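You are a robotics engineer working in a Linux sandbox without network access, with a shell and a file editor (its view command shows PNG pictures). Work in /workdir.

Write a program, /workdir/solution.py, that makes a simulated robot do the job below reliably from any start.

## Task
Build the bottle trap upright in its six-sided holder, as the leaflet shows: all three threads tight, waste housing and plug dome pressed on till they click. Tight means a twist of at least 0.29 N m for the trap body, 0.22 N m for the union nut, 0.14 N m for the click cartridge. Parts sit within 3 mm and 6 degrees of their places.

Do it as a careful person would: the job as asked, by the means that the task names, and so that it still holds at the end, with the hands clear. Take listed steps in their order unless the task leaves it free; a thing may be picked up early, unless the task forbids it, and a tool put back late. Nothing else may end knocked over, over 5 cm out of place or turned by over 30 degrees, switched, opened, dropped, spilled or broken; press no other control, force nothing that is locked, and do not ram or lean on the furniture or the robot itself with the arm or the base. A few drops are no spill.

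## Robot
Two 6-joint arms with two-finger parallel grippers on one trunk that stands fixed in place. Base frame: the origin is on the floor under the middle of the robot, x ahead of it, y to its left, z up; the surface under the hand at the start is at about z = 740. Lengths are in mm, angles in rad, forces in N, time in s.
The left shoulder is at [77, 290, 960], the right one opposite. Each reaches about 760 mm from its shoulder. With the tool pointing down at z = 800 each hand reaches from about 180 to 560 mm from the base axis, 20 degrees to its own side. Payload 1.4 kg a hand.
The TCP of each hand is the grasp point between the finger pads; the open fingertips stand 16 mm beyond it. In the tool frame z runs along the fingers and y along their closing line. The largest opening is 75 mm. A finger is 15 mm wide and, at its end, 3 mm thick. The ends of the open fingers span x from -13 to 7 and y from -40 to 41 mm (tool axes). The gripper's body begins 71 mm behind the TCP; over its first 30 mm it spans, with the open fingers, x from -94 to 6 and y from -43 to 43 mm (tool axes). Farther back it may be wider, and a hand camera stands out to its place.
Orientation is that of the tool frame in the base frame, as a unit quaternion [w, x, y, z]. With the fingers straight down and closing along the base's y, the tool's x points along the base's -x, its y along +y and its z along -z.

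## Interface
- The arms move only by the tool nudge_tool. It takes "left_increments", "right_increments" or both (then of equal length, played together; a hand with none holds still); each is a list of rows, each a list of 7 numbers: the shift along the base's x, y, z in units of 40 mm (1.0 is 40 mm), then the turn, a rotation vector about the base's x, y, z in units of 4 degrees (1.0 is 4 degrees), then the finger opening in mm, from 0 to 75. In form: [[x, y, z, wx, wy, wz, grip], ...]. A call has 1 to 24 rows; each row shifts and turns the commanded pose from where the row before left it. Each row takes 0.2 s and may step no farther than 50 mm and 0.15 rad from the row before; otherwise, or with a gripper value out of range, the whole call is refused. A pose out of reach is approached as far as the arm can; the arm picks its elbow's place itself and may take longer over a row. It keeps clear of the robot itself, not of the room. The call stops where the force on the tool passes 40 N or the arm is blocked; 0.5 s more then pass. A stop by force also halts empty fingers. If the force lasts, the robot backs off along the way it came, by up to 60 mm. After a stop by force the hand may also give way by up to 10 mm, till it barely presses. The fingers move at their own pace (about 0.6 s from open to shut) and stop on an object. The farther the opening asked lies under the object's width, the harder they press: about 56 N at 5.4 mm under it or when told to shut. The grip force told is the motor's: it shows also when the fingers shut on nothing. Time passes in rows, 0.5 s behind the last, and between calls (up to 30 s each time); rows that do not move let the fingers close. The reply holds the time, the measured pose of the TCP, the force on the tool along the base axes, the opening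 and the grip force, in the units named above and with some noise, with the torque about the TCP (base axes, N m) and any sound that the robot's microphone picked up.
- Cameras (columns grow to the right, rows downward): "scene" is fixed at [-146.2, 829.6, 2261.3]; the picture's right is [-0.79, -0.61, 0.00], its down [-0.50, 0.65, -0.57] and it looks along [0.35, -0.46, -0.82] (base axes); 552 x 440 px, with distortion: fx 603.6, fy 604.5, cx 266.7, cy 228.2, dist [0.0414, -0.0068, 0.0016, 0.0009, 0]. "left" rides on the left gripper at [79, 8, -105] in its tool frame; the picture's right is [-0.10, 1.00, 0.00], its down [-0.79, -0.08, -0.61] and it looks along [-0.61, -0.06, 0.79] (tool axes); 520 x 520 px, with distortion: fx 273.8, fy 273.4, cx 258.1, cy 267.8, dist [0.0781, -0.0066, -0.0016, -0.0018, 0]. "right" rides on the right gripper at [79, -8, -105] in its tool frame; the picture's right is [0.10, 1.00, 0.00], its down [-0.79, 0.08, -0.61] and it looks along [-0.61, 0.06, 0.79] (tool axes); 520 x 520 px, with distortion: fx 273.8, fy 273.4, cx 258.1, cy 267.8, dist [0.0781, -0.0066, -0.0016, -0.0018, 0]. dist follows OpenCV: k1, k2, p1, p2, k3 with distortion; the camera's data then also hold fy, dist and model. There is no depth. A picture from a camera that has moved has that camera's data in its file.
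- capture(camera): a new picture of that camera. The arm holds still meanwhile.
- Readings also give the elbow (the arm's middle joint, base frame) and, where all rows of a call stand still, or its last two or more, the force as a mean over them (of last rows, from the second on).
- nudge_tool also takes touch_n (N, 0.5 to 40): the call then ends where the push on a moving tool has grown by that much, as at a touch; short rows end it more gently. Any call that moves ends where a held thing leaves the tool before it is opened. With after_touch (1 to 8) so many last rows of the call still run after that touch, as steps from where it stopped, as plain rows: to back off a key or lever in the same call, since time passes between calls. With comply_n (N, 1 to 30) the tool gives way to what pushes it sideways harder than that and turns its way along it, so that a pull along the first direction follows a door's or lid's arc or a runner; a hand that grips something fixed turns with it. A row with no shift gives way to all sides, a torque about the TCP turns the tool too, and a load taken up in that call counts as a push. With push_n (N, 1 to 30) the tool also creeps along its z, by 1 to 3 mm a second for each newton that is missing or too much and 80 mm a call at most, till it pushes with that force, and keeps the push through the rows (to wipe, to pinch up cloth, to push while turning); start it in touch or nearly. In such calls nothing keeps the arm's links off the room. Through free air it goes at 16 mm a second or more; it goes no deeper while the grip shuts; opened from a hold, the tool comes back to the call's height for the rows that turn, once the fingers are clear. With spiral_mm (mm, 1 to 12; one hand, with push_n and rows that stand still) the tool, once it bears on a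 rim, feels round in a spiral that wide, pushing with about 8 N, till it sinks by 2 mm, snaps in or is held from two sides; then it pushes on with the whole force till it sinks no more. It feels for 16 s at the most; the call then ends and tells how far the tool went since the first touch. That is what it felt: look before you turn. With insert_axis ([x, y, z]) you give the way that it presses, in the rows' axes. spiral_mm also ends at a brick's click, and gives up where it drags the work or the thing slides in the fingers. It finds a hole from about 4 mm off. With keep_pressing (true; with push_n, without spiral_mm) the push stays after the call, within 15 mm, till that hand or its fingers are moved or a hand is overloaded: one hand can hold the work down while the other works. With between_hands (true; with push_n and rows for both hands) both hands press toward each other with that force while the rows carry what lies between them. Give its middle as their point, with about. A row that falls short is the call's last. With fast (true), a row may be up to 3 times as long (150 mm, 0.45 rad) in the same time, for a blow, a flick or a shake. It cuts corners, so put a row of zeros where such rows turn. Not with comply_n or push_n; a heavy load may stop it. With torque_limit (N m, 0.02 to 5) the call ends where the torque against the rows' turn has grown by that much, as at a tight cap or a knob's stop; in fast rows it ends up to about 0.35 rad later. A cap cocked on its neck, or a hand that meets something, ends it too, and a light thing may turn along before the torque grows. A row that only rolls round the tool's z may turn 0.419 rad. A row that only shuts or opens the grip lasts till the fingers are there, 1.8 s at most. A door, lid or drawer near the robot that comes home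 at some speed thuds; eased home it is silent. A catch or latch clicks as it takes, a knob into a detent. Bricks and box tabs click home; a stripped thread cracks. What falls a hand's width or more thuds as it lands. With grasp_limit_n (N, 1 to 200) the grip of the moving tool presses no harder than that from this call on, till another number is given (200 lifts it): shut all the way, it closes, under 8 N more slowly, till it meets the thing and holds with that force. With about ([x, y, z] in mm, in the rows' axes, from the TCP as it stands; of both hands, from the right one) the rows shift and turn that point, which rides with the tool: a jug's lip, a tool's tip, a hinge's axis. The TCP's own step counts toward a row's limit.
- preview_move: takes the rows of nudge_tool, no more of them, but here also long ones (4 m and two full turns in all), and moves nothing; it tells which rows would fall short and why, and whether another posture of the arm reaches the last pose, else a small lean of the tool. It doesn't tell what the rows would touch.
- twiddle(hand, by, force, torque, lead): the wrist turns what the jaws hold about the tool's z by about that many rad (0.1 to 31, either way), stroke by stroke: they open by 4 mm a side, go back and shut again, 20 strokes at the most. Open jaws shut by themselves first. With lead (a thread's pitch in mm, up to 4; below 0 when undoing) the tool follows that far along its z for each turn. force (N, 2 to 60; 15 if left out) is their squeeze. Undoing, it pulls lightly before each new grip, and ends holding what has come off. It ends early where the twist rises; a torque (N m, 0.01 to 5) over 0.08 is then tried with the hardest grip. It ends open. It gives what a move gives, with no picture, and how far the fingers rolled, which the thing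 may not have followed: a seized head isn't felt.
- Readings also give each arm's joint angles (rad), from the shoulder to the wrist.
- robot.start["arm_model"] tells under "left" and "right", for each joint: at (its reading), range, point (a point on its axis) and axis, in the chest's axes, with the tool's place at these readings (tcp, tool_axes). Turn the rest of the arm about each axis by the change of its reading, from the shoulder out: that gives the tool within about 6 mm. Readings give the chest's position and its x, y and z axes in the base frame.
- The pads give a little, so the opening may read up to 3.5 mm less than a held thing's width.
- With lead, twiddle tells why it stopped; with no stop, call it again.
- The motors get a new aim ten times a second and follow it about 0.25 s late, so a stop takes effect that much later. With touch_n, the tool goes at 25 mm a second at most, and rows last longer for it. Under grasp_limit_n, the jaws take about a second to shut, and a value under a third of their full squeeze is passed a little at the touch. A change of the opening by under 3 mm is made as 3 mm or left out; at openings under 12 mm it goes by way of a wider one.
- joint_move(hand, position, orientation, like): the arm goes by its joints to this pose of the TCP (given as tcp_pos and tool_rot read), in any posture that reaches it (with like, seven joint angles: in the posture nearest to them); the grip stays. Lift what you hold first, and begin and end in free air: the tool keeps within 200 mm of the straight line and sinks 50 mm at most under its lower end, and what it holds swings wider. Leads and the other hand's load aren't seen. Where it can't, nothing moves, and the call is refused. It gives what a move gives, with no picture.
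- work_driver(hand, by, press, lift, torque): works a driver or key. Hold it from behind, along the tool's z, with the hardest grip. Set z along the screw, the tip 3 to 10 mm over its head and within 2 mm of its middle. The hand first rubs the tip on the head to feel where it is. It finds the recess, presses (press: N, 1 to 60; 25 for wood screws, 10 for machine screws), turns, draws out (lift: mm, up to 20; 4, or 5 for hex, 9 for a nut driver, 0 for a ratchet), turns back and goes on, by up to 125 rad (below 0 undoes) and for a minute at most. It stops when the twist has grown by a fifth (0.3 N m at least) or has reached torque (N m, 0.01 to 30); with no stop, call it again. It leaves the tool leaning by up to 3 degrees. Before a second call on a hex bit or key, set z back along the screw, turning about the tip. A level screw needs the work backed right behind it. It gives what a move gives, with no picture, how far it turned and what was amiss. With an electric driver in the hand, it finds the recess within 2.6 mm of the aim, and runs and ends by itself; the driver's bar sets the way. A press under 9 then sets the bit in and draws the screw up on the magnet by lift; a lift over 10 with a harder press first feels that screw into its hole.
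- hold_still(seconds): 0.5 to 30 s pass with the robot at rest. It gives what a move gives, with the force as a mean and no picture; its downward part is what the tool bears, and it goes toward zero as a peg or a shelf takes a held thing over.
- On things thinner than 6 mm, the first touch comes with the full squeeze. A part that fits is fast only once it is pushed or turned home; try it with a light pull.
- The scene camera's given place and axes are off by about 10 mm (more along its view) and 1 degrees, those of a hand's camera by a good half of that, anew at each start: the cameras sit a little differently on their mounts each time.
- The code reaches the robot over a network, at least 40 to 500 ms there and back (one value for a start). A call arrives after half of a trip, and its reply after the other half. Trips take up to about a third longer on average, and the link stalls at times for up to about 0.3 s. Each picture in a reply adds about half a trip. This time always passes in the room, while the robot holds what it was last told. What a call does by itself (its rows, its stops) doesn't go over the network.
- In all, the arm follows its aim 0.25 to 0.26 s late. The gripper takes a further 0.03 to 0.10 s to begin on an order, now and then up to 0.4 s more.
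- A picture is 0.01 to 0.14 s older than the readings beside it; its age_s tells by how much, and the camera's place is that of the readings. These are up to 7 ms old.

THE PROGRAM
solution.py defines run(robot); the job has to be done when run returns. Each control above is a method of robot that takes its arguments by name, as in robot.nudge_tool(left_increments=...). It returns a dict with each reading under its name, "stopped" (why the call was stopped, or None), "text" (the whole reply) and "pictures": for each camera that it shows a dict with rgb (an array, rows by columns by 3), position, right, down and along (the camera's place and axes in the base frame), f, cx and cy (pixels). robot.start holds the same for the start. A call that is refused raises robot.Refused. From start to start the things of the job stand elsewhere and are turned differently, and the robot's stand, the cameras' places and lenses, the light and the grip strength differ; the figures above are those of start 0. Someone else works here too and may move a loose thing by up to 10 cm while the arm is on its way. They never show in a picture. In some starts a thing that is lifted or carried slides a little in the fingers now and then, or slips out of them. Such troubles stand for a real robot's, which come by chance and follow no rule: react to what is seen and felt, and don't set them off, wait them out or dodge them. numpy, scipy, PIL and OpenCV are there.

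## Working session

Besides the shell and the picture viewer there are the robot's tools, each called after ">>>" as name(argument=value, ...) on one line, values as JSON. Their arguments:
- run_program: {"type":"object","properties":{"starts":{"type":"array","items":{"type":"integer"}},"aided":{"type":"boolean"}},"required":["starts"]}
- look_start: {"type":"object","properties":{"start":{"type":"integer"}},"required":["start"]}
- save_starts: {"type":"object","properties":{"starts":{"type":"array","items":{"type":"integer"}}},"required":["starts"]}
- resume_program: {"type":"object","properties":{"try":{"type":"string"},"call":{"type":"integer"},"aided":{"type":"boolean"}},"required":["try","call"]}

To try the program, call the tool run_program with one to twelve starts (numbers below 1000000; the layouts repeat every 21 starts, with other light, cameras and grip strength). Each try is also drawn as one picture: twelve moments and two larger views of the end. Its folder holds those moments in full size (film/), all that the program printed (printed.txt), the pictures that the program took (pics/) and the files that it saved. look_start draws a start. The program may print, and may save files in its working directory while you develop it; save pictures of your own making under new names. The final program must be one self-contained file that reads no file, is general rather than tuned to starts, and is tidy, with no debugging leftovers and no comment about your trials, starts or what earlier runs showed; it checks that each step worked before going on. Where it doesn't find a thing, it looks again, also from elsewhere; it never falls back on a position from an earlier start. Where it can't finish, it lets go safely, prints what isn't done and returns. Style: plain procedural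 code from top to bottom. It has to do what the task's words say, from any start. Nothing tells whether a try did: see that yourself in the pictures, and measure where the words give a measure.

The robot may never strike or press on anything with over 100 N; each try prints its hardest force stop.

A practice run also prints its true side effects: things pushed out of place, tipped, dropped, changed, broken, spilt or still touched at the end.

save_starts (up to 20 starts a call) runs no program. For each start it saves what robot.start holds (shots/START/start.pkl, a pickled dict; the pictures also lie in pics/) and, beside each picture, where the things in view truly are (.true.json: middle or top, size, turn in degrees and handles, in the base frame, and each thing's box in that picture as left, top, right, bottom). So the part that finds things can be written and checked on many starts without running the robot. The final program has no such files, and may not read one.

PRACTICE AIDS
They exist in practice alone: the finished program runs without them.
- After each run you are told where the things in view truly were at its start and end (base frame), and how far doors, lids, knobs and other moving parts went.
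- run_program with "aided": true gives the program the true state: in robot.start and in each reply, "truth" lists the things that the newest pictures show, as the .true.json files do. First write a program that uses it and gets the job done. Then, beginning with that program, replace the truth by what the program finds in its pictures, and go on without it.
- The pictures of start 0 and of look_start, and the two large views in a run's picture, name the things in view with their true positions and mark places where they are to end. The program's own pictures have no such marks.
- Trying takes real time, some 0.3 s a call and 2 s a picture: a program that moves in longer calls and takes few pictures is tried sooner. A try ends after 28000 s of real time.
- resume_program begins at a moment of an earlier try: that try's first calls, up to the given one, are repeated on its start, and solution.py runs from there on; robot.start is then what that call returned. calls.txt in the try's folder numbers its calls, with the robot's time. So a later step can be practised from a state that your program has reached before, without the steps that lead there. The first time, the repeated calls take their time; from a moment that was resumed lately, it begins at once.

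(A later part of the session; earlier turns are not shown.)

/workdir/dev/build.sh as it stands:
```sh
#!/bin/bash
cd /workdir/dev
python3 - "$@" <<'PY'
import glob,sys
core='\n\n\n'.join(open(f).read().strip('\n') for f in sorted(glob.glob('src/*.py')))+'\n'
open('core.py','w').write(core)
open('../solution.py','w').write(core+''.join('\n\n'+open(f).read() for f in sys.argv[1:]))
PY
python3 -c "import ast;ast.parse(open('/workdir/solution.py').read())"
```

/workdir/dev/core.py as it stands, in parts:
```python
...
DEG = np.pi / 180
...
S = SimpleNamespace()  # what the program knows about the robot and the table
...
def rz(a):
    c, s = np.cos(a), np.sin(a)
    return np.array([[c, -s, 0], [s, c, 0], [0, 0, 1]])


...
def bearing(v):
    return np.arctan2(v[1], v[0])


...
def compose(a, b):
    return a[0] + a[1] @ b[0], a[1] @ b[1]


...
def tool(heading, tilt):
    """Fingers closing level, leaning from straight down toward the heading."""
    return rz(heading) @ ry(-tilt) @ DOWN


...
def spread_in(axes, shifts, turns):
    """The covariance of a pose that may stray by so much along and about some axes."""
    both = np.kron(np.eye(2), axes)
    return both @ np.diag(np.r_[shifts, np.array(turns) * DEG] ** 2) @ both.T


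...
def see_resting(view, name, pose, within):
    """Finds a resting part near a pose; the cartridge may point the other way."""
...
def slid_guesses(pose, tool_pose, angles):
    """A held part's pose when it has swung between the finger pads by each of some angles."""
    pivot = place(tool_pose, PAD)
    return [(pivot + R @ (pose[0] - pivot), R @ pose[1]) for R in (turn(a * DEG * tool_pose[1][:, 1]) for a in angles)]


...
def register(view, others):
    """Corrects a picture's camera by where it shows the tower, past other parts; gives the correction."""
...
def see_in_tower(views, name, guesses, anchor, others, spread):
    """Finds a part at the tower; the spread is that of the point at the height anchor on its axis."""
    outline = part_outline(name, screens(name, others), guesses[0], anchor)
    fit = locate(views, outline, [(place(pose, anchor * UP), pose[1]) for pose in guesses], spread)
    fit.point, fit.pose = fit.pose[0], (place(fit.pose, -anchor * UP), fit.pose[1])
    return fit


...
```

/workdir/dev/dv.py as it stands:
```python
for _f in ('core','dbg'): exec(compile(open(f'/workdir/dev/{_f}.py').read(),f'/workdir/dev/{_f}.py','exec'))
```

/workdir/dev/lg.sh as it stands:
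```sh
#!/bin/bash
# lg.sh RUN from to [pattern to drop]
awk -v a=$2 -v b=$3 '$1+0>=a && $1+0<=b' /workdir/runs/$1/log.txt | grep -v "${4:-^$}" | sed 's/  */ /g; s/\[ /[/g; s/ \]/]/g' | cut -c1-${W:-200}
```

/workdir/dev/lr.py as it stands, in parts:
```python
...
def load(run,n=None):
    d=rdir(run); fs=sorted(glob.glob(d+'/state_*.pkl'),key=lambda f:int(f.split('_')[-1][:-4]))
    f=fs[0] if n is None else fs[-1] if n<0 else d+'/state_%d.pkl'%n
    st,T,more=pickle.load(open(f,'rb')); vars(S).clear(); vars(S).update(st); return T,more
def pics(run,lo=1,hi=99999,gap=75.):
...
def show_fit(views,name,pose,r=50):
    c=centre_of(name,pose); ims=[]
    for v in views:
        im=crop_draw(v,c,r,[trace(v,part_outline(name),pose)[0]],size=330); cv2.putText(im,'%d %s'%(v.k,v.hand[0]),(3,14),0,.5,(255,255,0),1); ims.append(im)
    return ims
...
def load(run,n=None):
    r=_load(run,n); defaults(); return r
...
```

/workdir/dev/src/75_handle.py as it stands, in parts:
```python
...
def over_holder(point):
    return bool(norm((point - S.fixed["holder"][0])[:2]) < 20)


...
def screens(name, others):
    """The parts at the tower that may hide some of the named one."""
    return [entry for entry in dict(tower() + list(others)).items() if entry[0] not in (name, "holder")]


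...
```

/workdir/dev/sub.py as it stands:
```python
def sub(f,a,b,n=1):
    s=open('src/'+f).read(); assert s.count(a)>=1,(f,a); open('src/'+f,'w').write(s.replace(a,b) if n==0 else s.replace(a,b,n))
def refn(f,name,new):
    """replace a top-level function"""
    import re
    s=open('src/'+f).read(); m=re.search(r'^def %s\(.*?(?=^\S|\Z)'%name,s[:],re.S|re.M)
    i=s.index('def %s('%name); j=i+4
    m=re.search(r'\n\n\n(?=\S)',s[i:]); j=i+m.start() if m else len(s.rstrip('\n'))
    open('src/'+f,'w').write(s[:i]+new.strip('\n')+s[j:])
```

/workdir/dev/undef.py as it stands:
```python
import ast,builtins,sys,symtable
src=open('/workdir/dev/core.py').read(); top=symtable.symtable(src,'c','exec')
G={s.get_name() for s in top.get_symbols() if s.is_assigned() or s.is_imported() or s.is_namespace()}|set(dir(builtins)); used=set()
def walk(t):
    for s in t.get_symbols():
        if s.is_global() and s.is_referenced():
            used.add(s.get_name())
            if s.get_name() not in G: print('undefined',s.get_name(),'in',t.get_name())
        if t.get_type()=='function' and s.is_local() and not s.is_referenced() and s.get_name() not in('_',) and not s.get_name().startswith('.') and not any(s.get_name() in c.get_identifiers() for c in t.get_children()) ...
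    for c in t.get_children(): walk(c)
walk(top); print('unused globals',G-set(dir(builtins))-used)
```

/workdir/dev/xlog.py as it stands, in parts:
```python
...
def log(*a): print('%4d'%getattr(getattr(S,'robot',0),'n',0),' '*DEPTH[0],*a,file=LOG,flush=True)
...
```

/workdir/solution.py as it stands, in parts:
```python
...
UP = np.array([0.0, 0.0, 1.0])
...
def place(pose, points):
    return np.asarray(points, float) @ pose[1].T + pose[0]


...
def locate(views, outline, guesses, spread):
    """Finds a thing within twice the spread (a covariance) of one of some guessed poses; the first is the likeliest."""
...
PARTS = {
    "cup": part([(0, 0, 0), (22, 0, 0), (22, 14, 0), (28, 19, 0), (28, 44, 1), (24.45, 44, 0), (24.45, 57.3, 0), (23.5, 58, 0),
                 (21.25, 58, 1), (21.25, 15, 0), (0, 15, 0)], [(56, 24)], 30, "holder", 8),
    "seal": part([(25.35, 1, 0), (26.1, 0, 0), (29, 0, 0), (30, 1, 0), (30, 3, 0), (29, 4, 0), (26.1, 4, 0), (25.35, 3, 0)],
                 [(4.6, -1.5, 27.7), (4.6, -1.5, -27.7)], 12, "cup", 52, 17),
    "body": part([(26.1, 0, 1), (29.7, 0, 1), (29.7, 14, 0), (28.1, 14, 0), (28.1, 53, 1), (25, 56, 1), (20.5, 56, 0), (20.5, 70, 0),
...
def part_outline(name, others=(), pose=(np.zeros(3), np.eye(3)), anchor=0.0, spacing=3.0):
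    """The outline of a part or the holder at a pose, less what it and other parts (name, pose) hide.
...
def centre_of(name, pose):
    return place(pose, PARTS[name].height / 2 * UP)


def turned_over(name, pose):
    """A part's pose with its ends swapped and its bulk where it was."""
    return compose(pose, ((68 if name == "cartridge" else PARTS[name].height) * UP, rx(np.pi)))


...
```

```bash
cd /workdir/dev; sed -n '/^def locate/,$p' src/40_see.py | head -80; cat lr.py; W=170 ./lg.sh 085_start154 225 300 | grep -v "row\|follow" | head -70
```

```text
def locate_view(view):
    view.tool = true_pose(view.hand, view.read)
    view.pose = compose(view.tool, mount(view.hand, S.errors[view.hand]))
    view.hidden = np.zeros_like(view.hidden)
    for piece, mark in zip(GRIPPER_PIECES, (FINGERS, FINGERS, COVERED)):
        for side in (1, -1):
            hide(view, place(view.tool, (piece + [0, view.gap / 2, 0]) * [1, side, 1]), mark)


def hide_hand(view, hand, point):
    """Marks where the other hand's fingers stand in front of a point."""
    for side in (1, -1):
        pieces = [place(here(hand), (piece + [0, S.gap[hand] / 2, 0]) * [1, side, 1]) for piece in GRIPPER_PIECES]
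        if norm((pieces[0][1] - view.pose[0])[:2]) < norm((point - view.pose[0])[:2]) + 5:
            for piece in pieces:
                hide(view, piece, COVERED, 3)


def hide(view, corners, mark, margin=2):
    """Marks the part of the picture that a convex thing covers."""
    between = np.vstack([(share * corners[:, None] + (1 - share) * corners).reshape(-1, 3) for share in (0.5, 0.7, 0.9)])
    between = between[(between - view.pose[0]) @ view.pose[1][:, 2] > 12]
    if len(between):
        hull = cv2.convexHull(np.round(np.clip(pixels(view, between), -3000, 3000)).astype(np.int32))
        cv2.fillConvexPoly(view.hidden, hull, mark)
        cv2.polylines(view.hidden, [hull], True, mark, 2 * margin)


def look(camera):
    picture = S.robot.capture(camera=camera)["pictures"][camera]
    return make_view(picture, camera if camera in SIDE else None)


def lens_pixels(lens, points):
    depth = np.maximum(points[..., 2], 1e-3)
    x, y = points[..., 0] / depth, points[..., 1] / depth
    k1, k2, p1, p2 = lens.get("dist", [0] * 4)[:4]
    r2 = np.minimum(x * x + y * y, 4)
    k = 1 + k1 * r2 + k2 * r2 * r2
    return np.stack([lens["f"] * (x * k + 2 * p1 * x * y + p2 * (r2 + 2 * x * x)) + lens["cx"],
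                     lens.get("fy", lens["f"]) * (y * k + p1 * (r2 + 2 * y * y) + 2 * p2 * x * y) + lens["cy"]], -1)


def pixels(view, points):
    return lens_pixels(view.lens, (np.asarray(points, float) - view.pose[0]) @ view.pose[1])


def sample(image, uv, blend=cv2.INTER_LINEAR):
    """The image at a grid or list of pixel places; zero outside."""
    if uv.ndim == 2:
        return sample(image, uv[None], blend)[0]
    return cv2.remap(image, np.clip(uv.astype(np.float32), -9, 9999), None, blend)


def in_sight(view, uv, between=False):
    """Which pixel places are in the picture and not hidden; the fingers don't hide what is between them."""
    height, width = view.hidden.shape
    within = (np.abs(uv[..., 0] - width / 2) < width / 2 - 5) & (np.abs(uv[..., 1] - height / 2) < height / 2 - 5)
    return within & (sample(view.hidden, uv, cv2.INTER_NEAREST) <= FINGERS * between)


def trace(view, outline, pose):
    """An outline's points that a picture shows: in space, in pixels, their normals, and if they lie between the fingers."""
    points, tangents = outline(place(invert(pose), view.pose[0]))
    points = np.vstack([place(pose, points), view.pose[0] - view.pose[1][:, 2]])
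    between = np.abs((points - view.tool[0]) @ view.tool[1][:, 1]) < view.gap / 2 + 1 if view.hand else np.zeros(len(points), bool)
    uv = pixels(view, points)
    seen = in_sight(view, uv, between) & ((points - view.pose[0]) @ view.pose[1][:, 2] > 20)
    along = unit(pixels(view, points[seen] + 0.05 * tangents[seen[:-1]] @ pose[1].T) - uv[seen])
    return points[seen], uv[seen], along[:, ::-1] * [-1, 1], between[seen]


def find_edges(view, uv, normals, reach, colour=None, between=np.zeros(1, bool)):
    """For each point, how far along its normal the best edge lies, and how clear that edge is."""
    steps = np.arange(-reach - 1.5, reach + 1.51, 0.5)
    lines = uv[:, None] + steps[None, :, None] * normals[:, None]
    along = (normals[:, ::-1] * [1, -1])[:, None]
    profile = sum(sample(planes(view), lines + k * along) for k in (-1, 0, 1)) / 3
    change = profile[:, 2:] - profile[:, :-2]
    slope = norm(change) if colour is None else np.maximum(change @ colour, 0)
exec(open('dv.py').read())
import glob, json, time
SHORT={'trap cup':'cup','cup seal':'seal','trap body':'body','dip tube':'tube','cone washer':'washer','union nut':'nut','waste housing':'housing','basin gasket':'gasket','waste strainer':'strainer','click cartridge':'cartridge','plug dome':'dome'}
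H={**{k:(520,100,0) for k in (2,4,9,10,11,14,15,19)},7:(520,50,0),**{k:(520,0,0) for k in (0,1,12,17)},6:(520,-50,0),8:(520,-100,0),18:(520,-100,0),5:(520,-300,0),13:(570,-150,0),**{k:(514.2,-228.6,-45) for k in (3,16,20)}}
def rdir(run): return glob.glob(f'/workdir/runs/{run}')[0]
def load(run,n=None):
    d=rdir(run); fs=sorted(glob.glob(d+'/state_*.pkl'),key=lambda f:int(f.split('_')[-1][:-4]))
    f=fs[0] if n is None else fs[-1] if n<0 else d+'/state_%d.pkl'%n
    st,T,more=pickle.load(open(f,'rb')); vars(S).clear(); vars(S).update(st); return T,more
def pics(run,lo=1,hi=99999,gap=75.):
    views=[]; S.gap={h:gap for h in SIDE}
    calls=[int(l.split()[0]) for l in open(rdir(run)+'/calls.txt') if 'capture' in l]
    fs=[f for f in sorted(glob.glob(rdir(run)+'/pics/*.png'),key=lambda f:int(f.split('/')[-1].split('_')[0])) if int(f.split('/')[-1].split('_')[0])]
    for k,f in zip(calls[len(calls)-len(fs):],fs):
        cam=f[:-4].split('_')[-1]
        if lo<=k<=hi and cam in SIDE:
            j=json.load(open(f[:-4]+'.json')); j['rgb']=cv2.imread(f)[...,::-1].copy(); views.append(make_view(j,cam)); views[-1].k=k
    return views
def recal():
    S.errors={h:ERROR_USUAL.copy() for h in SIDE}; S.world*=0
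    for _ in range(6): update_errors()
def show_fit(views,name,pose,r=50):
    c=centre_of(name,pose); ims=[]
    for v in views:
        im=crop_draw(v,c,r,[trace(v,part_outline(name),pose)[0]],size=330); cv2.putText(im,'%d %s'%(v.k,v.hand[0]),(3,14),0,.5,(255,255,0),1); ims.append(im)
    return ims
def defaults():
    for k,v in dict(motor={},trail={h:0. for h in SIDE},tried=[],last_foot={},given_mount=OLD_MOUNT).items():
        if not hasattr(S,k): setattr(S,k,v)
_load=load
def load(run,n=None):
    r=_load(run,n); defaults(); return r
def replay(run,start,hi=119):
    """redo the calibration from a run's pictures"""
    st=load_start(start); begin(FakeRobot(st))
    f=sorted(glob.glob(rdir(run)+'/pics/*scene.png'))[-1]; j=json.load(open(f[:-4]+'.json')); j['rgb']=cv2.imread(f)[...,::-1].copy()
    find_workplace([make_view(j)]); V=pics(run,3,hi)
    for h in SIDE: measure_mount([v for v in V if v.hand==h][:6])
    for v in V: locate_view(v); learn_from(v)
    for v in V: locate_view(v)
    return V
 230 resting body 4 0.79/175 [0.5 -1.3 1.3] [0.2 -0.1 -0.1] T[body [325.0, 75.0] yaw -37.0 tilt 92 z [725.0, 808.0]]
 240 held body 0.66/171 [-0.6 0. 0.5] [-0. 0. 0.] gap 39.0 T[body [318.0, 65.0] yaw -37.0 tilt 92 z [780.0, 859.0]]
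 240 taken True gap 39.0
 251 lowered -0.2 of 14.0 at [512.1 402.4 818.9] lag [-3.7 -0.1 -7.3] F [-0.2, 0.4, 4.8] T [0.0, 0.05, -0.02] gap 38.8
 255 resting body 20 0.36/175 [6.2 -0.2 4.8] [0.1 -0. -15.4] T[body [530.0, 405.0] yaw 59.0 tilt 0 z [740.0, 812.0]]
 255 direct body 118 0.81
 255 take body left 0 [30. 30. 0.] q2 1.43
 257 resting body 14 0.74/228 [0.5 -1.1 -5.6] [0. 0.1 30.1] T[body [530.0, 405.0] yaw 59.0 tilt 0 z [740.0, 812.0]]
 257 taken False gap 58.9
 257 direct body 119 0.58
 257 take body left 0 [15. 48. 0.] q2 1.30
 259 resting body 14 0.71/224 [-3.8 0.4 0.5] [0. 0.2 0.2] T[body [530.0, 405.0] yaw 59.0 tilt 0 z [740.0, 812.0]]
 264 resting body 4 0.68/201 [0.8 0.3 -0.3] [-0.2 -0. 0.9] T[body [530.0, 405.0] yaw 59.0 tilt 0 z [740.0, 812.0]]
 271 held body 0.65/196 [-0.7 0. -0.3] [0. 0. -0.] gap 40.0 T[body [529.0, 384.0] yaw 59.0 tilt 0 z [785.0, 857.0]]
 271 taken True gap 40.0
 271 ===== put_in body left t406 cpu68
 275 watch right [392. 2. 849.]
 277 reg l [-2.5 -0.6 1.5] 0.51/113
 277 reg r [-2.6 0.6 2.5] 0.61/280
 277 see cup 0.72(0.67)/177 moved [0.3 0.1 -0.2] at [0.3 0.1 65.8] lean [0.3 0.] T[cup [521.0, 50.0] yaw -30.0 tilt 0 z [748.0, 806.0]]
 277 see body 0.51(0.35)/342 moved [0.3 0.1 0.1] at [-2.5 1.9 86.9] lean [0.3 -0.9] T[body [517.0, 43.0] yaw -99.0 tilt 1 z [827.0, 900.0]]
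 282 reg l [-4.3 0.8 3.9] 0.58/111
 282 reg r [-2.5 0.5 2.5] 0.60/280
 282 see cup 0.70(0.68)/165 moved [-0.3 -0.4 -0.] at [-0. -0.3 65.8] lean [0.5 -0.1] T[cup [521.0, 50.0] yaw -30.0 tilt 0 z [748.0, 806.0]]
 282 see body 0.54(0.40)/340 moved [-0.7 -1.2 0.3] at [-0.8 -1.4 74.1] lean [-0.2 0.] T[body [519.0, 40.0] yaw -99.0 tilt 1 z [814.0, 887.0]]
 287 reg l [-3. -1.4 1.5] 0.47/111
 287 reg r [-1.6 0.7 2.2] 0.60/267
 287 see cup 0.68(0.64)/141 moved [0.4 0.3 -0.] at [0.4 -0.1 65.8] lean [0.4 -0.1] T[cup [521.0, 50.0] yaw -30.0 tilt 0 z [748.0, 806.0]]
 287 see body 0.55(0.44)/343 moved [0.1 0.1 -1.5] at [-0.1 0.1 67.7] lean [0.3 -0.2] T[body [519.0, 42.0] yaw -99.0 tilt 0 z [808.0, 881.0]]
 291 reg l [-3.1 -1.8 0.6] 0.52/109
 291 reg r [-2.8 0.1 2.5] 0.60/268
 291 see cup 0.71(0.68)/143 moved [-0. -0. -0.2] at [0.3 -0.1 65.6] lean [0.6 -0.] T[cup [521.0, 50.0] yaw -30.0 tilt 0 z [748.0, 806.0]]
 291 see body 0.55(0.44)/343 moved [0.3 0.3 0.2] at [1.5 -0.1 69.4] lean [-0.3 0.5] T[body [521.0, 42.0] yaw -100.0 tilt 1 z [809.0, 883.0]]
 296 reg l [-2.6 -1.6 0.8] 0.51/107
 296 reg r [-2.7 0.2 2.5] 0.60/273
 296 see cup 0.77(0.77)/155 moved [0.2 0.1 -0.3] at [0.6 -0. 65.3] lean [0.9 0.2] T[cup [521.0, 50.0] yaw -30.0 tilt 0 z [748.0, 806.0]]
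 296 see body 0.54(0.41)/336 moved [0.3 0.9 1.] at [1. 1.5 70.8] lean [0.1 0.] T[body [520.0, 43.0] yaw -101.0 tilt 0 z [811.0, 884.0]]
```

```bash
cd /workdir/dev; cat > t70.py <<'E'
exec(open('lr.py').read())
import re
name='body'
for d in sorted(glob.glob('/workdir/runs/085_start*'))[::-1]:
    run=d.split('/')[-1]; R=[l for l in open(d+'/log.txt')]; L=[l.split() for l in R]
    k=[int(w[0]) for w in L if w[1:4]==['=====','put_in',name]][0]
    load(run,k); hand=list(S.hold)[0]; hp=S.hold[hand].pose
    i=[i for i,w in enumerate(L) if w[1:3]==['see',name] and int(w[0])>k]
    if not i: continue
    k1=int(L[i[0]][0]); ty=re.search(r'yaw (\S+)',R[i[0]]); ty=ty and ty.group(1)
    V=pics(run,k1-1,k1,40.); V.sort(key=lambda v:v.hand!=hand); pose=compose(V[0].tool,hp)
    for v in V: register(v,[(name,pose)])
    pose=compose(V[0].tool,hp); out=run+' true %s:'%ty
    spread=spread_in(V[0].tool[1], [5, 2, 5], [1, 3, 1])
    for a in (0,-10,10,-20,20):
        f=see_in_tower(V,name,slid_guesses((pose[0],pose[1]@rz(a*DEG)),V[0].tool,(0,-5,5)),0,[('cup',S.places['cup'])],spread)
        out+='  %.2f(%.0f)'%(f.support,bearing(f.pose[1][:,0])/DEG)
    print(out,flush=True)
E
export OMP_NUM_THREADS=1; time python3 t70.py
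```

```text
085_start154 true -99.0:  0.48(-84)  0.46(-94)  0.49(-74)  0.48(-104)  0.48(-64)
085_start153 true -84.0:  0.62(-84)  0.52(-94)  0.55(-73)  0.51(-104)  0.57(-64)
085_start152 true -84.0:  0.62(-84)  0.58(-94)  0.58(-74)  0.57(-104)  0.57(-64)
085_start151 true -84.0:  0.74(-84)  0.65(-94)  0.67(-74)  0.62(-103)  0.70(-64)
085_start150 true -128.0:  0.66(-129)  0.53(-138)  0.56(-119)  0.51(-149)  0.58(-108)
085_start149 true -84.0:  0.59(-84)  0.56(-94)  0.57(-74)  0.52(-104)  0.58(-64)
085_start148 true -84.0:  0.68(-84)  0.60(-93)  0.62(-74)  0.57(-104)  0.62(-63)
085_start147 true -84.0:  0.70(-84)  0.41(-94)  0.38(-74)  0.38(-104)  0.46(-64)
085_start146 true -129.0:  0.66(-129)  0.60(-138)  0.62(-119)  0.57(-149)  0.64(-109)
085_start145 true -84.0:  0.63(-84)  0.60(-94)  0.61(-74)  0.58(-104)  0.62(-64)
085_start144 true -84.0:  0.59(-83)  0.55(-93)  0.55(-74)  0.54(-103)  0.54(-63)
085_start143 true -83.0:  0.57(-84)  0.54(-94)  0.55(-74)  0.52(-103)  0.56(-64)
real	0m32.285s
user	0m28.728s
sys	0m2.638s
```

```bash
cd /workdir/dev; cat > t71.py <<'E'
exec(open('lr.py').read())
run='085_start154'; name='body'
load(run,271); hand=list(S.hold)[0]; hp=S.hold[hand].pose; rest=S.hold[hand].rest
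print('rest yaw',bearing(rest[1][:,0])/DEG)
V=pics(run,276,277,40.); V.sort(key=lambda v:v.hand!=hand); pose=compose(V[0].tool,hp)
for v in V: register(v,[(name,pose)])
pose=compose(V[0].tool,hp)
ims=show_fit(V,name,pose,70)
W=pics(run,255,264,59.)
for v in W:
    r=[]
    for a in (-30,-20,-15,-10,0,10):
        f=see_resting(v,name,(rest[0],rz(a*DEG)@rest[1]),4); r.append('%.2f(%.0f)'%(f.support,bearing(f.pose[1][:,0])/DEG))
    print(v.k,r)
    ims+=show_fit([v],name,see_resting(v,name,rest,4).pose,70)
while len(ims)%3: ims.append(0*ims[0])
cv2.imwrite('a.png',np.vstack([np.hstack(ims[i:i+3]) for i in range(0,len(ims),3)]))
E
export OMP_NUM_THREADS=1; python3 t71.py; cat src/45_shapes.py; grep -n "body" src/46_parts.py
```

```text
rest yaw 73.77169909107768
255 ['0.29(46)', '0.28(50)', '0.26(59)', '0.27(65)', '0.27(79)', '0.28(86)']
257 ['0.71(44)', '0.74(55)', '0.74(59)', '0.74(64)', '0.75(74)', '0.75(83)']
259 ['0.66(43)', '0.71(58)', '0.72(59)', '0.71(65)', '0.71(73)', '0.71(83)']
264 ['0.64(47)', '0.69(55)', '0.69(60)', '0.69(65)', '0.69(74)', '0.69(84)']
# ---------------------------------------------------------------- turned shapes

def turned(profile, pose=(np.zeros(3), np.eye(3))):
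    """A solid of revolution from its profile: corners (radius, height, shows as a crease), counter-clockwise."""
    profile = np.array(profile, float)
    section = np.zeros((int(5 * profile[:, 1].max()) + 12, int(5 * profile[:, 0].max()) + 7), np.uint8)
    cv2.fillPoly(section, [np.round(80 * (profile[:, :2] + [0, 1])).astype(np.int32)], 1, shift=4)
    return SimpleNamespace(profile=profile, pose=pose, section=cv2.erode(section, np.ones((4, 4), np.uint8)))


def shifted(pieces, pose):
    return [SimpleNamespace(**{**vars(piece), "pose": compose(pose, piece.pose)}) for piece in pieces]


def inside(pieces, points):
    found = np.zeros(points.shape[:-1], bool)
    for piece in pieces:
        local = (points - piece.pose[0]) @ piece.pose[1]
        uv = 5 * np.stack([np.hypot(local[..., 0], local[..., 1]), local[..., 2] + 1], -1)
        found |= sample(piece.section, uv, cv2.INTER_NEAREST) > 0
    return found


def turned_edges(piece, eye, spacing):
    """Points and directions along the rims and flanks of a turned piece that may show from the eye."""
    eye = place(invert(piece.pose), eye)
    toward, far = bearing(eye), np.hypot(*eye[:2])
    corners = piece.profile[:, :2]
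    sides = np.roll(corners, -1, 0) - corners
    normals = unit(sides[:, ::-1] * [1, -1])
    points, tangents = [np.zeros((0, 3))], [np.zeros((0, 3))]
    for k, (radius, height, crease) in enumerate(piece.profile):
        if radius > 1:
            angles = np.linspace(-np.pi, np.pi, 2 * int(np.pi * radius / spacing) + 6, endpoint=False)
            sight = unit(np.c_[far * np.cos(angles) - radius, far * np.sin(angles), 0 * angles + eye[2] - height])[:, ::2]
            before, after = sight @ normals[k - 1], sight @ normals[k]
            rim = (before * after < 0) & (normals[k - 1] @ sides[k] < 0)
            shows = rim | (np.minimum(before, after) > 0.12) & bool(crease)
            ways = np.c_[np.cos(angles + toward), np.sin(angles + toward), 0 * angles][shows]
            points.append(radius * ways + [0, 0, height])
            tangents.append(np.cross(UP, ways) * np.where(before > 0, -1, 1)[shows, None])
        if normals[k, 0] > 0.05 and norm(sides[k]) > 2.5:
            cosine = (radius - normals[k, 1] * (eye[2] - height) / normals[k, 0]) / max(far, 1e-6)
            count = int(norm(sides[k]) / spacing) + 1
            for side in (1, -1) if abs(cosine) < 1 else ():
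                plane = np.array([level(toward + side * np.arccos(cosine)), UP])
                points.append((corners[k] + sides[k] * (np.arange(count)[:, None] + 0.5) / count) @ plane)
                tangents.append(np.tile(-side * unit(sides[k]) @ plane, (count, 1)))
    return place(piece.pose, np.vstack(points)), np.vstack(tangents) @ piece.pose[1].T
20:    "body": part([(26.1, 0, 1), (29.7, 0, 1), (29.7, 14, 0), (28.1, 14, 0), (28.1, 53, 1), (25, 56, 1), (20.5, 56, 0), (20.5, 70, 0),
22:    "tube": part([(14, 0, 0), (15.4, 0, 0), (16, 0.8, 0), (16, 99.2, 0), (15.4, 100, 0), (14, 100, 1)], [(32, 74), (32, 15), (32, 42)], 30, "body", 84),
35:PARTS["body"].pieces.append(turned([(13.15, 20, 0), (15.8, 20, 0), (15.8, 47, 1), (13.15, 47, 1)], (np.array([0, 0, 35.0]), ry(np.pi / 2))))
38:LYING = "body", "cartridge"  # these are laid out on their sides
39:OUTLET = -84 * DEG  # the body's turn on the holder as it is put on; two turns and a little more bring its outlet to the right
```

View /workdir/dev/a.png

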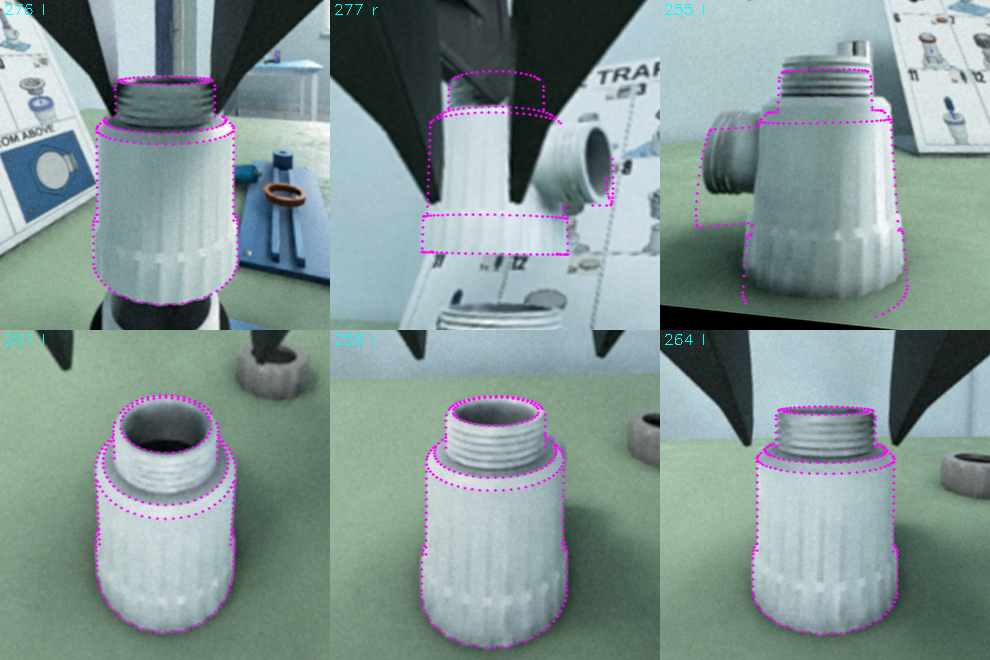

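```bash
cd /workdir/dev; rm -rf /tmp/src_088; cp -r src /tmp/src_088; python3 - <<'E'
exec(open('sub.py').read())
refn('75_handle.py','see_resting','''def see_resting(view, name, pose, within):
    """Finds a resting part near a pose. Only a clearly better fit turns the body, whose outlet may be hidden, or reverses the cartridge."""
    plumb = abs(pose[1][2, 2]) > 0.995
    turns = [0.3, 0.3, 8 if name in ("cup", "body") else 0.01] if plumb else [3, 3, 8]
    about = (0, -20, 20, -10, 10, 30) if within > 4 and (name in ("cup", "body") or not plumb) else (0,)
    anchor, spread = PARTS[name].height / 2, spread_in(np.eye(3), [within / 2, within / 2, 2], turns)
    outline = part_outline(name, screens(name, []) * over_holder(pose[0]), pose, anchor)
    guesses = [(pose, (0,))] * (name == "body" and within > 4) + [(pose, about)] + [(turned_over(name, pose), about)] * (name == "cartridge")
    fits = [locate([view], outline, [(centre_of(name, at), rz(a * DEG) @ at[1]) for a in angles], spread) for at, angles in guesses]
    fit = max(fits, key=lambda fit: fit.support + 0.04 * (fit is fits[0]))
    fit.pose = place(fit.pose, -anchor * UP), fit.pose[1]
    return fit
''')
E
./build.sh; cat > t72.py <<'E'
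exec(open('lr.py').read())
run='085_start154'; name='body'
load(run,271); hand=list(S.hold)[0]; rest=S.hold[hand].rest
p=(rest[0],rz(58*DEG))
for v in pics(run,255,264,59.):
    f=see_resting(v,name,p,14); print(v.k,'%.2f(%.0f)'%(f.support,bearing(f.pose[1][:,0])/DEG))
E
export OMP_NUM_THREADS=1; python3 t72.py; python3 undef.py | grep -v "unused local"; grep -n "truth\|open(\|pickle\|imwrite" ../solution.py; wc -l ../solution.py; tail -5 ../solution.py; cp ../solution.py /workdir/dev/final_089.py
```

```text
255 0.27(61)
257 0.74(58)
259 0.70(59)
264 0.68(58)
unused globals {'run'}
2356 ../solution.py
            park(hand)
    except (Trouble, robot.Refused) as trouble:
        print(f"The hands aren't put away, as {trouble}")
    if not to_do:
        print("The trap is built.")
```

>>> run_program(starts=[158,159,160,161,162,163,164,165,166,167,168,169])

```text
start 158: the program ran to its end; ended at 1530 s after 1026 calls; force stops 0; side effects: none; picture: runs/089_start158/film.png
truly, at the start (base frame, mm): trap cup middle [369.0, 216.0, 769.0], turned 171.0 degrees; cup seal middle [462.0, -67.0, 756.0], turned -90.0 degrees; dip tube middle [387.0, 143.0, 790.0], turned 172.0 degrees; cone washer middle [468.0, -145.0, 758.0], turned -87.0 degrees; basin gasket middle [622.0, 115.0, 744.0], turned -2.0 degrees; waste strainer middle [615.0, -210.0, 751.0], turned 157.0 degrees; trap body middle [478.0, 366.0, 766.0], turned -168.0 degrees; union nut middle [613.0, 220.0, 752.0], turned 40.0 degrees; click cartridge middle [342.0, -73.0, 751.0], turned 173.0 degrees; plug dome middle [478.0, -349.0, 751.0], turned -82.0 degrees
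truly, at the end (base frame, mm): trap cup middle [521.0, 100.0, 777.0], turned 150.0 degrees; dip tube middle [521.0, 100.0, 874.0], turned 170.0 degrees; basin gasket middle [521.0, 100.0, 956.0], turned 2.0 degrees; waste strainer middle [521.0, 100.0, 952.0], turned 161.0 degrees; trap body middle [521.0, 92.0, 832.0], turned -91.0 degrees; union nut middle [521.0, 100.0, 868.0], turned 26.0 degrees; waste housing middle [521.0, 100.0, 933.0], turned 79.0 degrees; click cartridge middle [521.0, 100.0, 955.0], turned -150.0 degrees; plug dome middle [521.0, 100.0, 987.0], turned -60.0 degrees
The trap is built.

start 159: the program ran to its end; ended at 1490 s after 1007 calls; force stops 0; side effects: none; picture: runs/089_start159/film.png
truly, at the start (base frame, mm): trap cup middle [748.0, 271.0, 769.0], turned 23.0 degrees; cup seal middle [466.0, -161.0, 756.0], turned -91.0 degrees; dip tube middle [535.0, 270.0, 790.0], turned 67.0 degrees; cone washer middle [462.0, -244.0, 758.0], turned -90.0 degrees; basin gasket middle [364.0, -317.0, 744.0], turned -48.0 degrees; waste strainer middle [386.0, 41.0, 751.0], turned -151.0 degrees; trap body middle [340.0, 181.0, 766.0], turned -10.0 degrees; union nut middle [637.0, 61.0, 752.0], turned 164.0 degrees; waste housing middle [409.0, 378.0, 764.0], turned 4.0 degrees; click cartridge middle [389.0, -304.0, 759.0], turned -93.0 degrees; plug dome middle [576.0, -172.0, 751.0], turned -43.0 degrees
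truly, at the end (base frame, mm): trap cup middle [520.0, 0.0, 777.0], turned -31.0 degrees; dip tube middle [520.0, 0.0, 874.0], turned 29.0 degrees; basin gasket middle [520.0, 0.0, 956.0], turned 19.0 degrees; waste strainer middle [521.0, -1.0, 952.0], turned -142.0 degrees; trap body middle [520.0, -9.0, 832.0], turned -93.0 degrees; union nut middle [520.0, 0.0, 868.0], turned 157.0 degrees; waste housing middle [520.0, 0.0, 933.0], turned -44.0 degrees; click cartridge middle [520.0, 0.0, 955.0], turned -156.0 degrees; plug dome middle [520.0, 0.0, 987.0], turned -25.0 degrees
The trap is built.

start 160: the program ran to its end; ended at 1438 s after 1055 calls; force stops 0; side effects: none; picture: runs/089_start160/film.png
truly, at the start (base frame, mm): trap cup middle [456.0, -204.0, 769.0], turned -33.0 degrees; cup seal middle [515.0, -317.0, 756.0], turned -90.0 degrees; dip tube middle [527.0, 190.0, 790.0], turned -65.0 degrees; cone washer middle [515.0, -385.0, 758.0], turned -90.0 degrees; basin gasket middle [468.0, -11.0, 744.0], turned 20.0 degrees; waste strainer middle [399.0, -449.0, 751.0], turned 21.0 degrees; trap body middle [615.0, -6.0, 766.0], turned -22.0 degrees; union nut middle [430.0, 257.0, 752.0], turned -60.0 degrees; waste housing middle [435.0, 155.0, 764.0], turned 42.0 degrees; click cartridge middle [314.0, -336.0, 751.0], turned 84.0 degrees; plug dome middle [672.0, -327.0, 751.0], turned 174.0 degrees
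truly, at the end (base frame, mm): trap cup middle [570.0, -151.0, 777.0], turned -30.0 degrees; dip tube middle [570.0, -151.0, 874.0], turned -93.0 degrees; basin gasket middle [569.0, -151.0, 956.0], turned -1.0 degrees; waste strainer middle [570.0, -151.0, 952.0], turned 66.0 degrees; trap body middle [570.0, -159.0, 832.0], turned -88.0 degrees; union nut middle [570.0, -151.0, 868.0], turned -111.0 degrees; waste housing middle [570.0, -151.0, 933.0], turned 14.0 degrees; click cartridge middle [570.0, -151.0, 955.0], turned -179.0 degrees; plug dome middle [570.0, -151.0, 987.0], turned -170.0 degrees
The trap is built.

start 161: the program ran to its end; ended at 2008 s after 1404 calls; force stops 0; side effects: none; picture: runs/089_start161/film.png
truly, at the start (base frame, mm): trap cup middle [359.0, 132.0, 769.0], turned -26.0 degrees; cup seal middle [462.0, -61.0, 756.0], turned -93.0 degrees; dip tube middle [460.0, 485.0, 790.0], turned -129.0 degrees; cone washer middle [465.0, -135.0, 758.0], turned -90.0 degrees; basin gasket middle [669.0, -235.0, 744.0], turned 137.0 degrees; waste strainer middle [583.0, -171.0, 751.0], turned 90.0 degrees; trap body middle [521.0, 276.0, 766.0], turned 152.0 degrees; waste housing middle [544.0, 430.0, 764.0], turned 10.0 degrees; click cartridge middle [435.0, -354.0, 751.0], turned -174.0 degrees; plug dome middle [326.0, -179.0, 751.0], turned 114.0 degrees
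truly, at the end (base frame, mm): trap cup middle [520.0, 100.0, 777.0], turned -30.0 degrees; dip tube middle [519.0, 101.0, 874.0], turned 169.0 degrees; basin gasket middle [519.0, 102.0, 956.0], turned 174.0 degrees; waste strainer middle [519.0, 102.0, 952.0], turned 66.0 degrees; trap body middle [520.0, 92.0, 832.0], turned -89.0 degrees; union nut middle [520.0, 100.0, 868.0], turned -137.0 degrees; waste housing middle [519.0, 101.0, 933.0], turned -29.0 degrees; click cartridge middle [519.0, 101.0, 955.0], turned 76.0 degrees; plug dome middle [519.0, 101.0, 987.0], turned 151.0 degrees
the cartridge doesn't go on the strainer: trying again
The trap is built.

start 162: the program ran to its end; ended at 1704 s after 1105 calls; force stops 0; side effects: none; picture: runs/089_start162/film.png
truly, at the start (base frame, mm): trap cup middle [501.0, 322.0, 769.0], turned 36.0 degrees; cup seal middle [467.0, -69.0, 756.0], turned -91.0 degrees; dip tube middle [410.0, 530.0, 790.0], turned -35.0 degrees; cone washer middle [461.0, -156.0, 758.0], turned -91.0 degrees; basin gasket middle [605.0, -370.0, 744.0], turned 109.0 degrees; waste strainer middle [661.0, -137.0, 751.0], turned -71.0 degrees; trap body middle [301.0, 142.0, 766.0], turned 86.0 degrees; union nut middle [401.0, 58.0, 752.0], turned -139.0 degrees; waste housing middle [586.0, 233.0, 764.0], turned -177.0 degrees; click cartridge middle [584.0, 21.0, 751.0], turned -152.0 degrees; plug dome middle [373.0, -339.0, 751.0], turned 124.0 degrees
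truly, at the end (base frame, mm): trap cup middle [521.0, 100.0, 777.0], turned 30.0 degrees; dip tube middle [522.0, 100.0, 874.0], turned -92.0 degrees; cone washer middle [521.0, 100.0, 872.0], turned -67.0 degrees; basin gasket middle [522.0, 101.0, 956.0], turned 155.0 degrees; waste strainer middle [522.0, 100.0, 952.0], turned -47.0 degrees; trap body middle [521.0, 91.0, 832.0], turned -89.0 degrees; union nut middle [521.0, 100.0, 868.0], turned -133.0 degrees; waste housing middle [522.0, 100.0, 933.0], turned 161.0 degrees; click cartridge middle [522.0, 100.0, 955.0], turned -169.0 degrees; plug dome middle [522.0, 100.0, 987.0], turned 160.0 degrees
The trap is built.

start 163: the program ran to its end; ended at 1882 s after 1114 calls; force stops 0; side effects: none; picture: runs/089_start163/film.png
truly, at the start (base frame, mm): trap cup middle [665.0, 25.0, 769.0], turned -127.0 degrees; cup seal middle [352.0, -305.0, 756.0], turned -135.0 degrees; dip tube middle [467.0, -5.0, 790.0], turned 70.0 degrees; cone washer middle [305.0, -353.0, 758.0], turned -134.0 degrees; basin gasket middle [531.0, -613.0, 744.0], turned -116.0 degrees; waste strainer middle [101.0, -471.0, 751.0], turned 129.0 degrees; trap body middle [475.0, -131.0, 766.0], turned 95.0 degrees; union nut middle [650.0, -86.0, 752.0], turned 148.0 degrees; waste housing middle [659.0, -201.0, 764.0], turned -102.0 degrees; click cartridge middle [434.0, -478.0, 751.0], turned 21.0 degrees; plug dome middle [448.0, -371.0, 751.0], turned 103.0 degrees
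truly, at the end (base frame, mm): trap cup middle [509.0, -226.0, 777.0], turned 164.0 degrees; dip tube middle [509.0, -226.0, 874.0], turned 41.0 degrees; basin gasket middle [508.0, -225.0, 956.0], turned -77.0 degrees; waste strainer middle [508.0, -225.0, 952.0], turned -76.0 degrees; trap body middle [503.0, -232.0, 832.0], turned -137.0 degrees; union nut middle [509.0, -226.0, 868.0], turned 137.0 degrees; waste housing middle [509.0, -226.0, 933.0], turned -126.0 degrees; click cartridge middle [509.0, -226.0, 955.0], turned 136.0 degrees; plug dome middle [509.0, -226.0, 987.0], turned 128.0 degrees
The trap is built.

start 164: the program ran to its end; ended at 1561 s after 1062 calls; force stops 0; side effects: none; picture: runs/089_start164/film.png
truly, at the start (base frame, mm): trap cup middle [582.0, 221.0, 769.0], turned -102.0 degrees; cup seal middle [465.0, -167.0, 756.0], turned -90.0 degrees; dip tube middle [466.0, 90.0, 790.0], turned -87.0 degrees; cone washer middle [468.0, -236.0, 758.0], turned -89.0 degrees; basin gasket middle [549.0, -117.0, 744.0], turned 114.0 degrees; waste strainer middle [454.0, -453.0, 751.0], turned 61.0 degrees; trap body middle [322.0, 278.0, 766.0], turned 124.0 degrees; union nut middle [347.0, -34.0, 752.0], turned -46.0 degrees; waste housing middle [407.0, 401.0, 764.0], turned -82.0 degrees; click cartridge middle [573.0, -223.0, 751.0], turned -142.0 degrees; plug dome middle [648.0, -441.0, 751.0], turned 19.0 degrees
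truly, at the end (base frame, mm): trap cup middle [521.0, 0.0, 777.0], turned -91.0 degrees; dip tube middle [520.0, -1.0, 874.0], turned -104.0 degrees; basin gasket middle [519.0, -1.0, 956.0], turned 129.0 degrees; waste strainer middle [520.0, -1.0, 952.0], turned 106.0 degrees; trap body middle [515.0, -6.0, 832.0], turned -131.0 degrees; union nut middle [521.0, 0.0, 868.0], turned -63.0 degrees; waste housing middle [520.0, -1.0, 933.0], turned -130.0 degrees; click cartridge middle [520.0, -1.0, 955.0], turned 159.0 degrees; plug dome middle [520.0, -1.0, 987.0], turned 67.0 degrees
The trap is built.

start 165: the program ran to its end; ended at 1504 s after 1082 calls; force stops 0; side effects: none; picture: runs/089_start165/film.png
truly, at the start (base frame, mm): trap cup middle [498.0, 173.0, 769.0], turned 74.0 degrees; cup seal middle [465.0, -267.0, 756.0], turned -90.0 degrees; dip tube middle [438.0, 327.0, 790.0], turned -125.0 degrees; cone washer middle [465.0, -343.0, 758.0], turned -93.0 degrees; basin gasket middle [378.0, -384.0, 744.0], turned -154.0 degrees; waste strainer middle [620.0, -434.0, 751.0], turned -120.0 degrees; trap body middle [389.0, 166.0, 766.0], turned 91.0 degrees; union nut middle [546.0, 53.0, 752.0], turned -64.0 degrees; waste housing middle [592.0, 291.0, 764.0], turned 80.0 degrees; click cartridge middle [636.0, -319.0, 751.0], turned 142.0 degrees; plug dome middle [583.0, -235.0, 751.0], turned 31.0 degrees
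truly, at the end (base frame, mm): trap cup middle [520.0, -100.0, 777.0], turned 32.0 degrees; dip tube middle [520.0, -100.0, 874.0], turned -173.0 degrees; basin gasket middle [520.0, -100.0, 956.0], turned -136.0 degrees; waste strainer middle [520.0, -101.0, 952.0], turned -84.0 degrees; trap body middle [520.0, -108.0, 832.0], turned -87.0 degrees; union nut middle [520.0, -100.0, 868.0], turned -71.0 degrees; waste housing middle [520.0, -100.0, 933.0], turned -47.0 degrees; click cartridge middle [520.0, -100.0, 955.0], turned -123.0 degrees; plug dome middle [520.0, -100.0, 987.0], turned 56.0 degrees
The trap is built.

start 166: the program ran to its end; ended at 1590 s after 1123 calls; force stops 0; side effects: none; picture: runs/089_start166/film.png
truly, at the start (base frame, mm): cup seal middle [465.0, -67.0, 756.0], turned -90.0 degrees; dip tube middle [522.0, 420.0, 790.0], turned -92.0 degrees; cone washer middle [463.0, -145.0, 758.0], turned -93.0 degrees; basin gasket middle [607.0, -31.0, 744.0], turned -7.0 degrees; waste strainer middle [302.0, -277.0, 751.0], turned 104.0 degrees; trap body middle [423.0, 502.0, 766.0], turned 141.0 degrees; union nut middle [358.0, 261.0, 752.0], turned 175.0 degrees; waste housing middle [365.0, 160.0, 764.0], turned -86.0 degrees; click cartridge middle [410.0, 5.0, 751.0], turned -144.0 degrees; plug dome middle [616.0, -311.0, 751.0], turned 50.0 degrees
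truly, at the end (base frame, mm): trap cup middle [521.0, 100.0, 777.0], turned 30.0 degrees; dip tube middle [521.0, 100.0, 874.0], turned -131.0 degrees; basin gasket middle [521.0, 101.0, 956.0], turned -6.0 degrees; waste strainer middle [521.0, 100.0, 952.0], turned 139.0 degrees; trap body middle [520.0, 92.0, 832.0], turned -91.0 degrees; union nut middle [521.0, 100.0, 868.0], turned 149.0 degrees; waste housing middle [521.0, 100.0, 933.0], turned -78.0 degrees; click cartridge middle [521.0, 100.0, 955.0], turned -141.0 degrees; plug dome middle [521.0, 100.0, 987.0], turned -154.0 degrees
The trap is built.

start 167: the program ran to its end; ended at 1400 s after 814 calls; force stops 1, the hardest at 44 N; side effects: none; picture: runs/089_start167/film.png
truly, at the start (base frame, mm): trap cup middle [377.0, -185.0, 769.0], turned -69.0 degrees; cup seal middle [357.0, -308.0, 756.0], turned -136.0 degrees; dip tube middle [686.0, 96.0, 790.0], turned 88.0 degrees; cone washer middle [304.0, -354.0, 758.0], turned -135.0 degrees; basin gasket middle [569.0, -334.0, 744.0], turned -137.0 degrees; waste strainer middle [432.0, -448.0, 751.0], turned 163.0 degrees; trap body middle [537.0, -18.0, 766.0], turned 106.0 degrees; union nut middle [445.0, -110.0, 752.0], turned -74.0 degrees; waste housing middle [657.0, -81.0, 764.0], turned -72.0 degrees; click cartridge middle [314.0, -132.0, 751.0], turned -143.0 degrees; plug dome middle [419.0, -580.0, 751.0], turned 13.0 degrees; leaflet middle [717.0, -433.0, 873.0], turned -127.0 degrees
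truly, at the end (base frame, mm): trap cup middle [425.0, 11.0, 770.0], turned 111.0 degrees; cup seal middle [441.0, 17.0, 770.0], turned 115.0 degrees; dip tube middle [549.0, 64.0, 761.0], turned -60.0 degrees; basin gasket middle [569.0, -334.0, 744.0], turned -137.0 degrees; waste strainer middle [432.0, -448.0, 751.0], turned 163.0 degrees; trap body middle [472.0, 40.0, 766.0], turned 114.0 degrees; union nut middle [514.0, 50.0, 766.0], turned 113.0 degrees; waste housing middle [657.0, -81.0, 764.0], turned -72.0 degrees; click cartridge middle [294.0, -106.0, 751.0], turned 127.0 degrees; plug dome middle [419.0, -580.0, 751.0], turned 13.0 degrees
the nut doesn't show over the tube: trying again
the right hand was stopped on its way: trying again
the nut doesn't show over the tube: trying again
the nut slipped out of the fingers: trying again
the nut isn't to be found: trying again
Stopped, as the nut isn't to be found. Not done: nut, housing, gasket, strainer, cartridge, dome

start 168: the program ran to its end; ended at 1591 s after 1033 calls; force stops 0; side effects: none; picture: runs/089_start168/film.png
truly, at the start (base frame, mm): trap cup middle [625.0, -140.0, 769.0], turned -100.0 degrees; cup seal middle [465.0, -167.0, 756.0], turned -90.0 degrees; dip tube middle [521.0, 242.0, 790.0], turned -168.0 degrees; cone washer middle [465.0, -246.0, 758.0], turned -94.0 degrees; basin gasket middle [527.0, -456.0, 744.0], turned 50.0 degrees; waste strainer middle [648.0, -352.0, 751.0], turned -124.0 degrees; trap body middle [323.0, 280.0, 766.0], turned -175.0 degrees; union nut middle [422.0, -81.0, 752.0], turned -147.0 degrees; waste housing middle [505.0, 324.0, 764.0], turned 59.0 degrees; click cartridge middle [747.0, -283.0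, 751.0], turned 42.0 degrees; plug dome middle [298.0, -276.0, 751.0], turned -166.0 degrees
truly, at the end (base frame, mm): trap cup middle [520.0, -1.0, 777.0], turned -90.0 degrees; dip tube middle [520.0, 0.0, 874.0], turned 171.0 degrees; basin gasket middle [520.0, 0.0, 956.0], turned 98.0 degrees; waste strainer middle [520.0, -1.0, 952.0], turned -96.0 degrees; trap body middle [520.0, -9.0, 832.0], turned -89.0 degrees; union nut middle [520.0, -1.0, 868.0], turned -146.0 degrees; waste housing middle [520.0, 0.0, 933.0], turned 23.0 degrees; click cartridge middle [520.0, 0.0, 955.0], turned -141.0 degrees; plug dome middle [520.0, 0.0, 987.0], turned -123.0 degrees
The trap is built.

start 169: the program ran to its end; ended at 1456 s after 979 calls; force stops 0; side effects: none; picture: runs/089_start169/film.png
truly, at the start (base frame, mm): trap cup middle [553.0, 189.0, 769.0], turned -149.0 degrees; cup seal middle [465.0, -167.0, 756.0], turned -90.0 degrees; dip tube middle [598.0, 370.0, 790.0], turned 178.0 degrees; cone washer middle [469.0, -237.0, 758.0], turned -91.0 degrees; basin gasket middle [352.0, -49.0, 744.0], turned 95.0 degrees; waste strainer middle [397.0, 38.0, 751.0], turned -173.0 degrees; trap body middle [317.0, 142.0, 766.0], turned 79.0 degrees; union nut middle [507.0, 373.0, 752.0], turned 146.0 degrees; waste housing middle [463.0, 271.0, 764.0], turned -91.0 degrees; click cartridge middle [644.0, -232.0, 751.0], turned 151.0 degrees; plug dome middle [672.0, -415.0, 751.0], turned 20.0 degrees
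truly, at the end (base frame, mm): trap cup middle [520.0, 0.0, 777.0], turned -150.0 degrees; dip tube middle [521.0, 0.0, 874.0], turned 121.0 degrees; basin gasket middle [521.0, 0.0, 956.0], turned 82.0 degrees; waste strainer middle [522.0, 0.0, 952.0], turned 171.0 degrees; trap body middle [520.0, -9.0, 832.0], turned -90.0 degrees; union nut middle [520.0, 0.0, 868.0], turned 96.0 degrees; waste housing middle [521.0, 0.0, 933.0], turned -125.0 degrees; click cartridge middle [521.0, 0.0, 955.0], turned 120.0 degrees; plug dome middle [521.0, 0.0, 987.0], turned 68.0 degrees
The trap is built.
```

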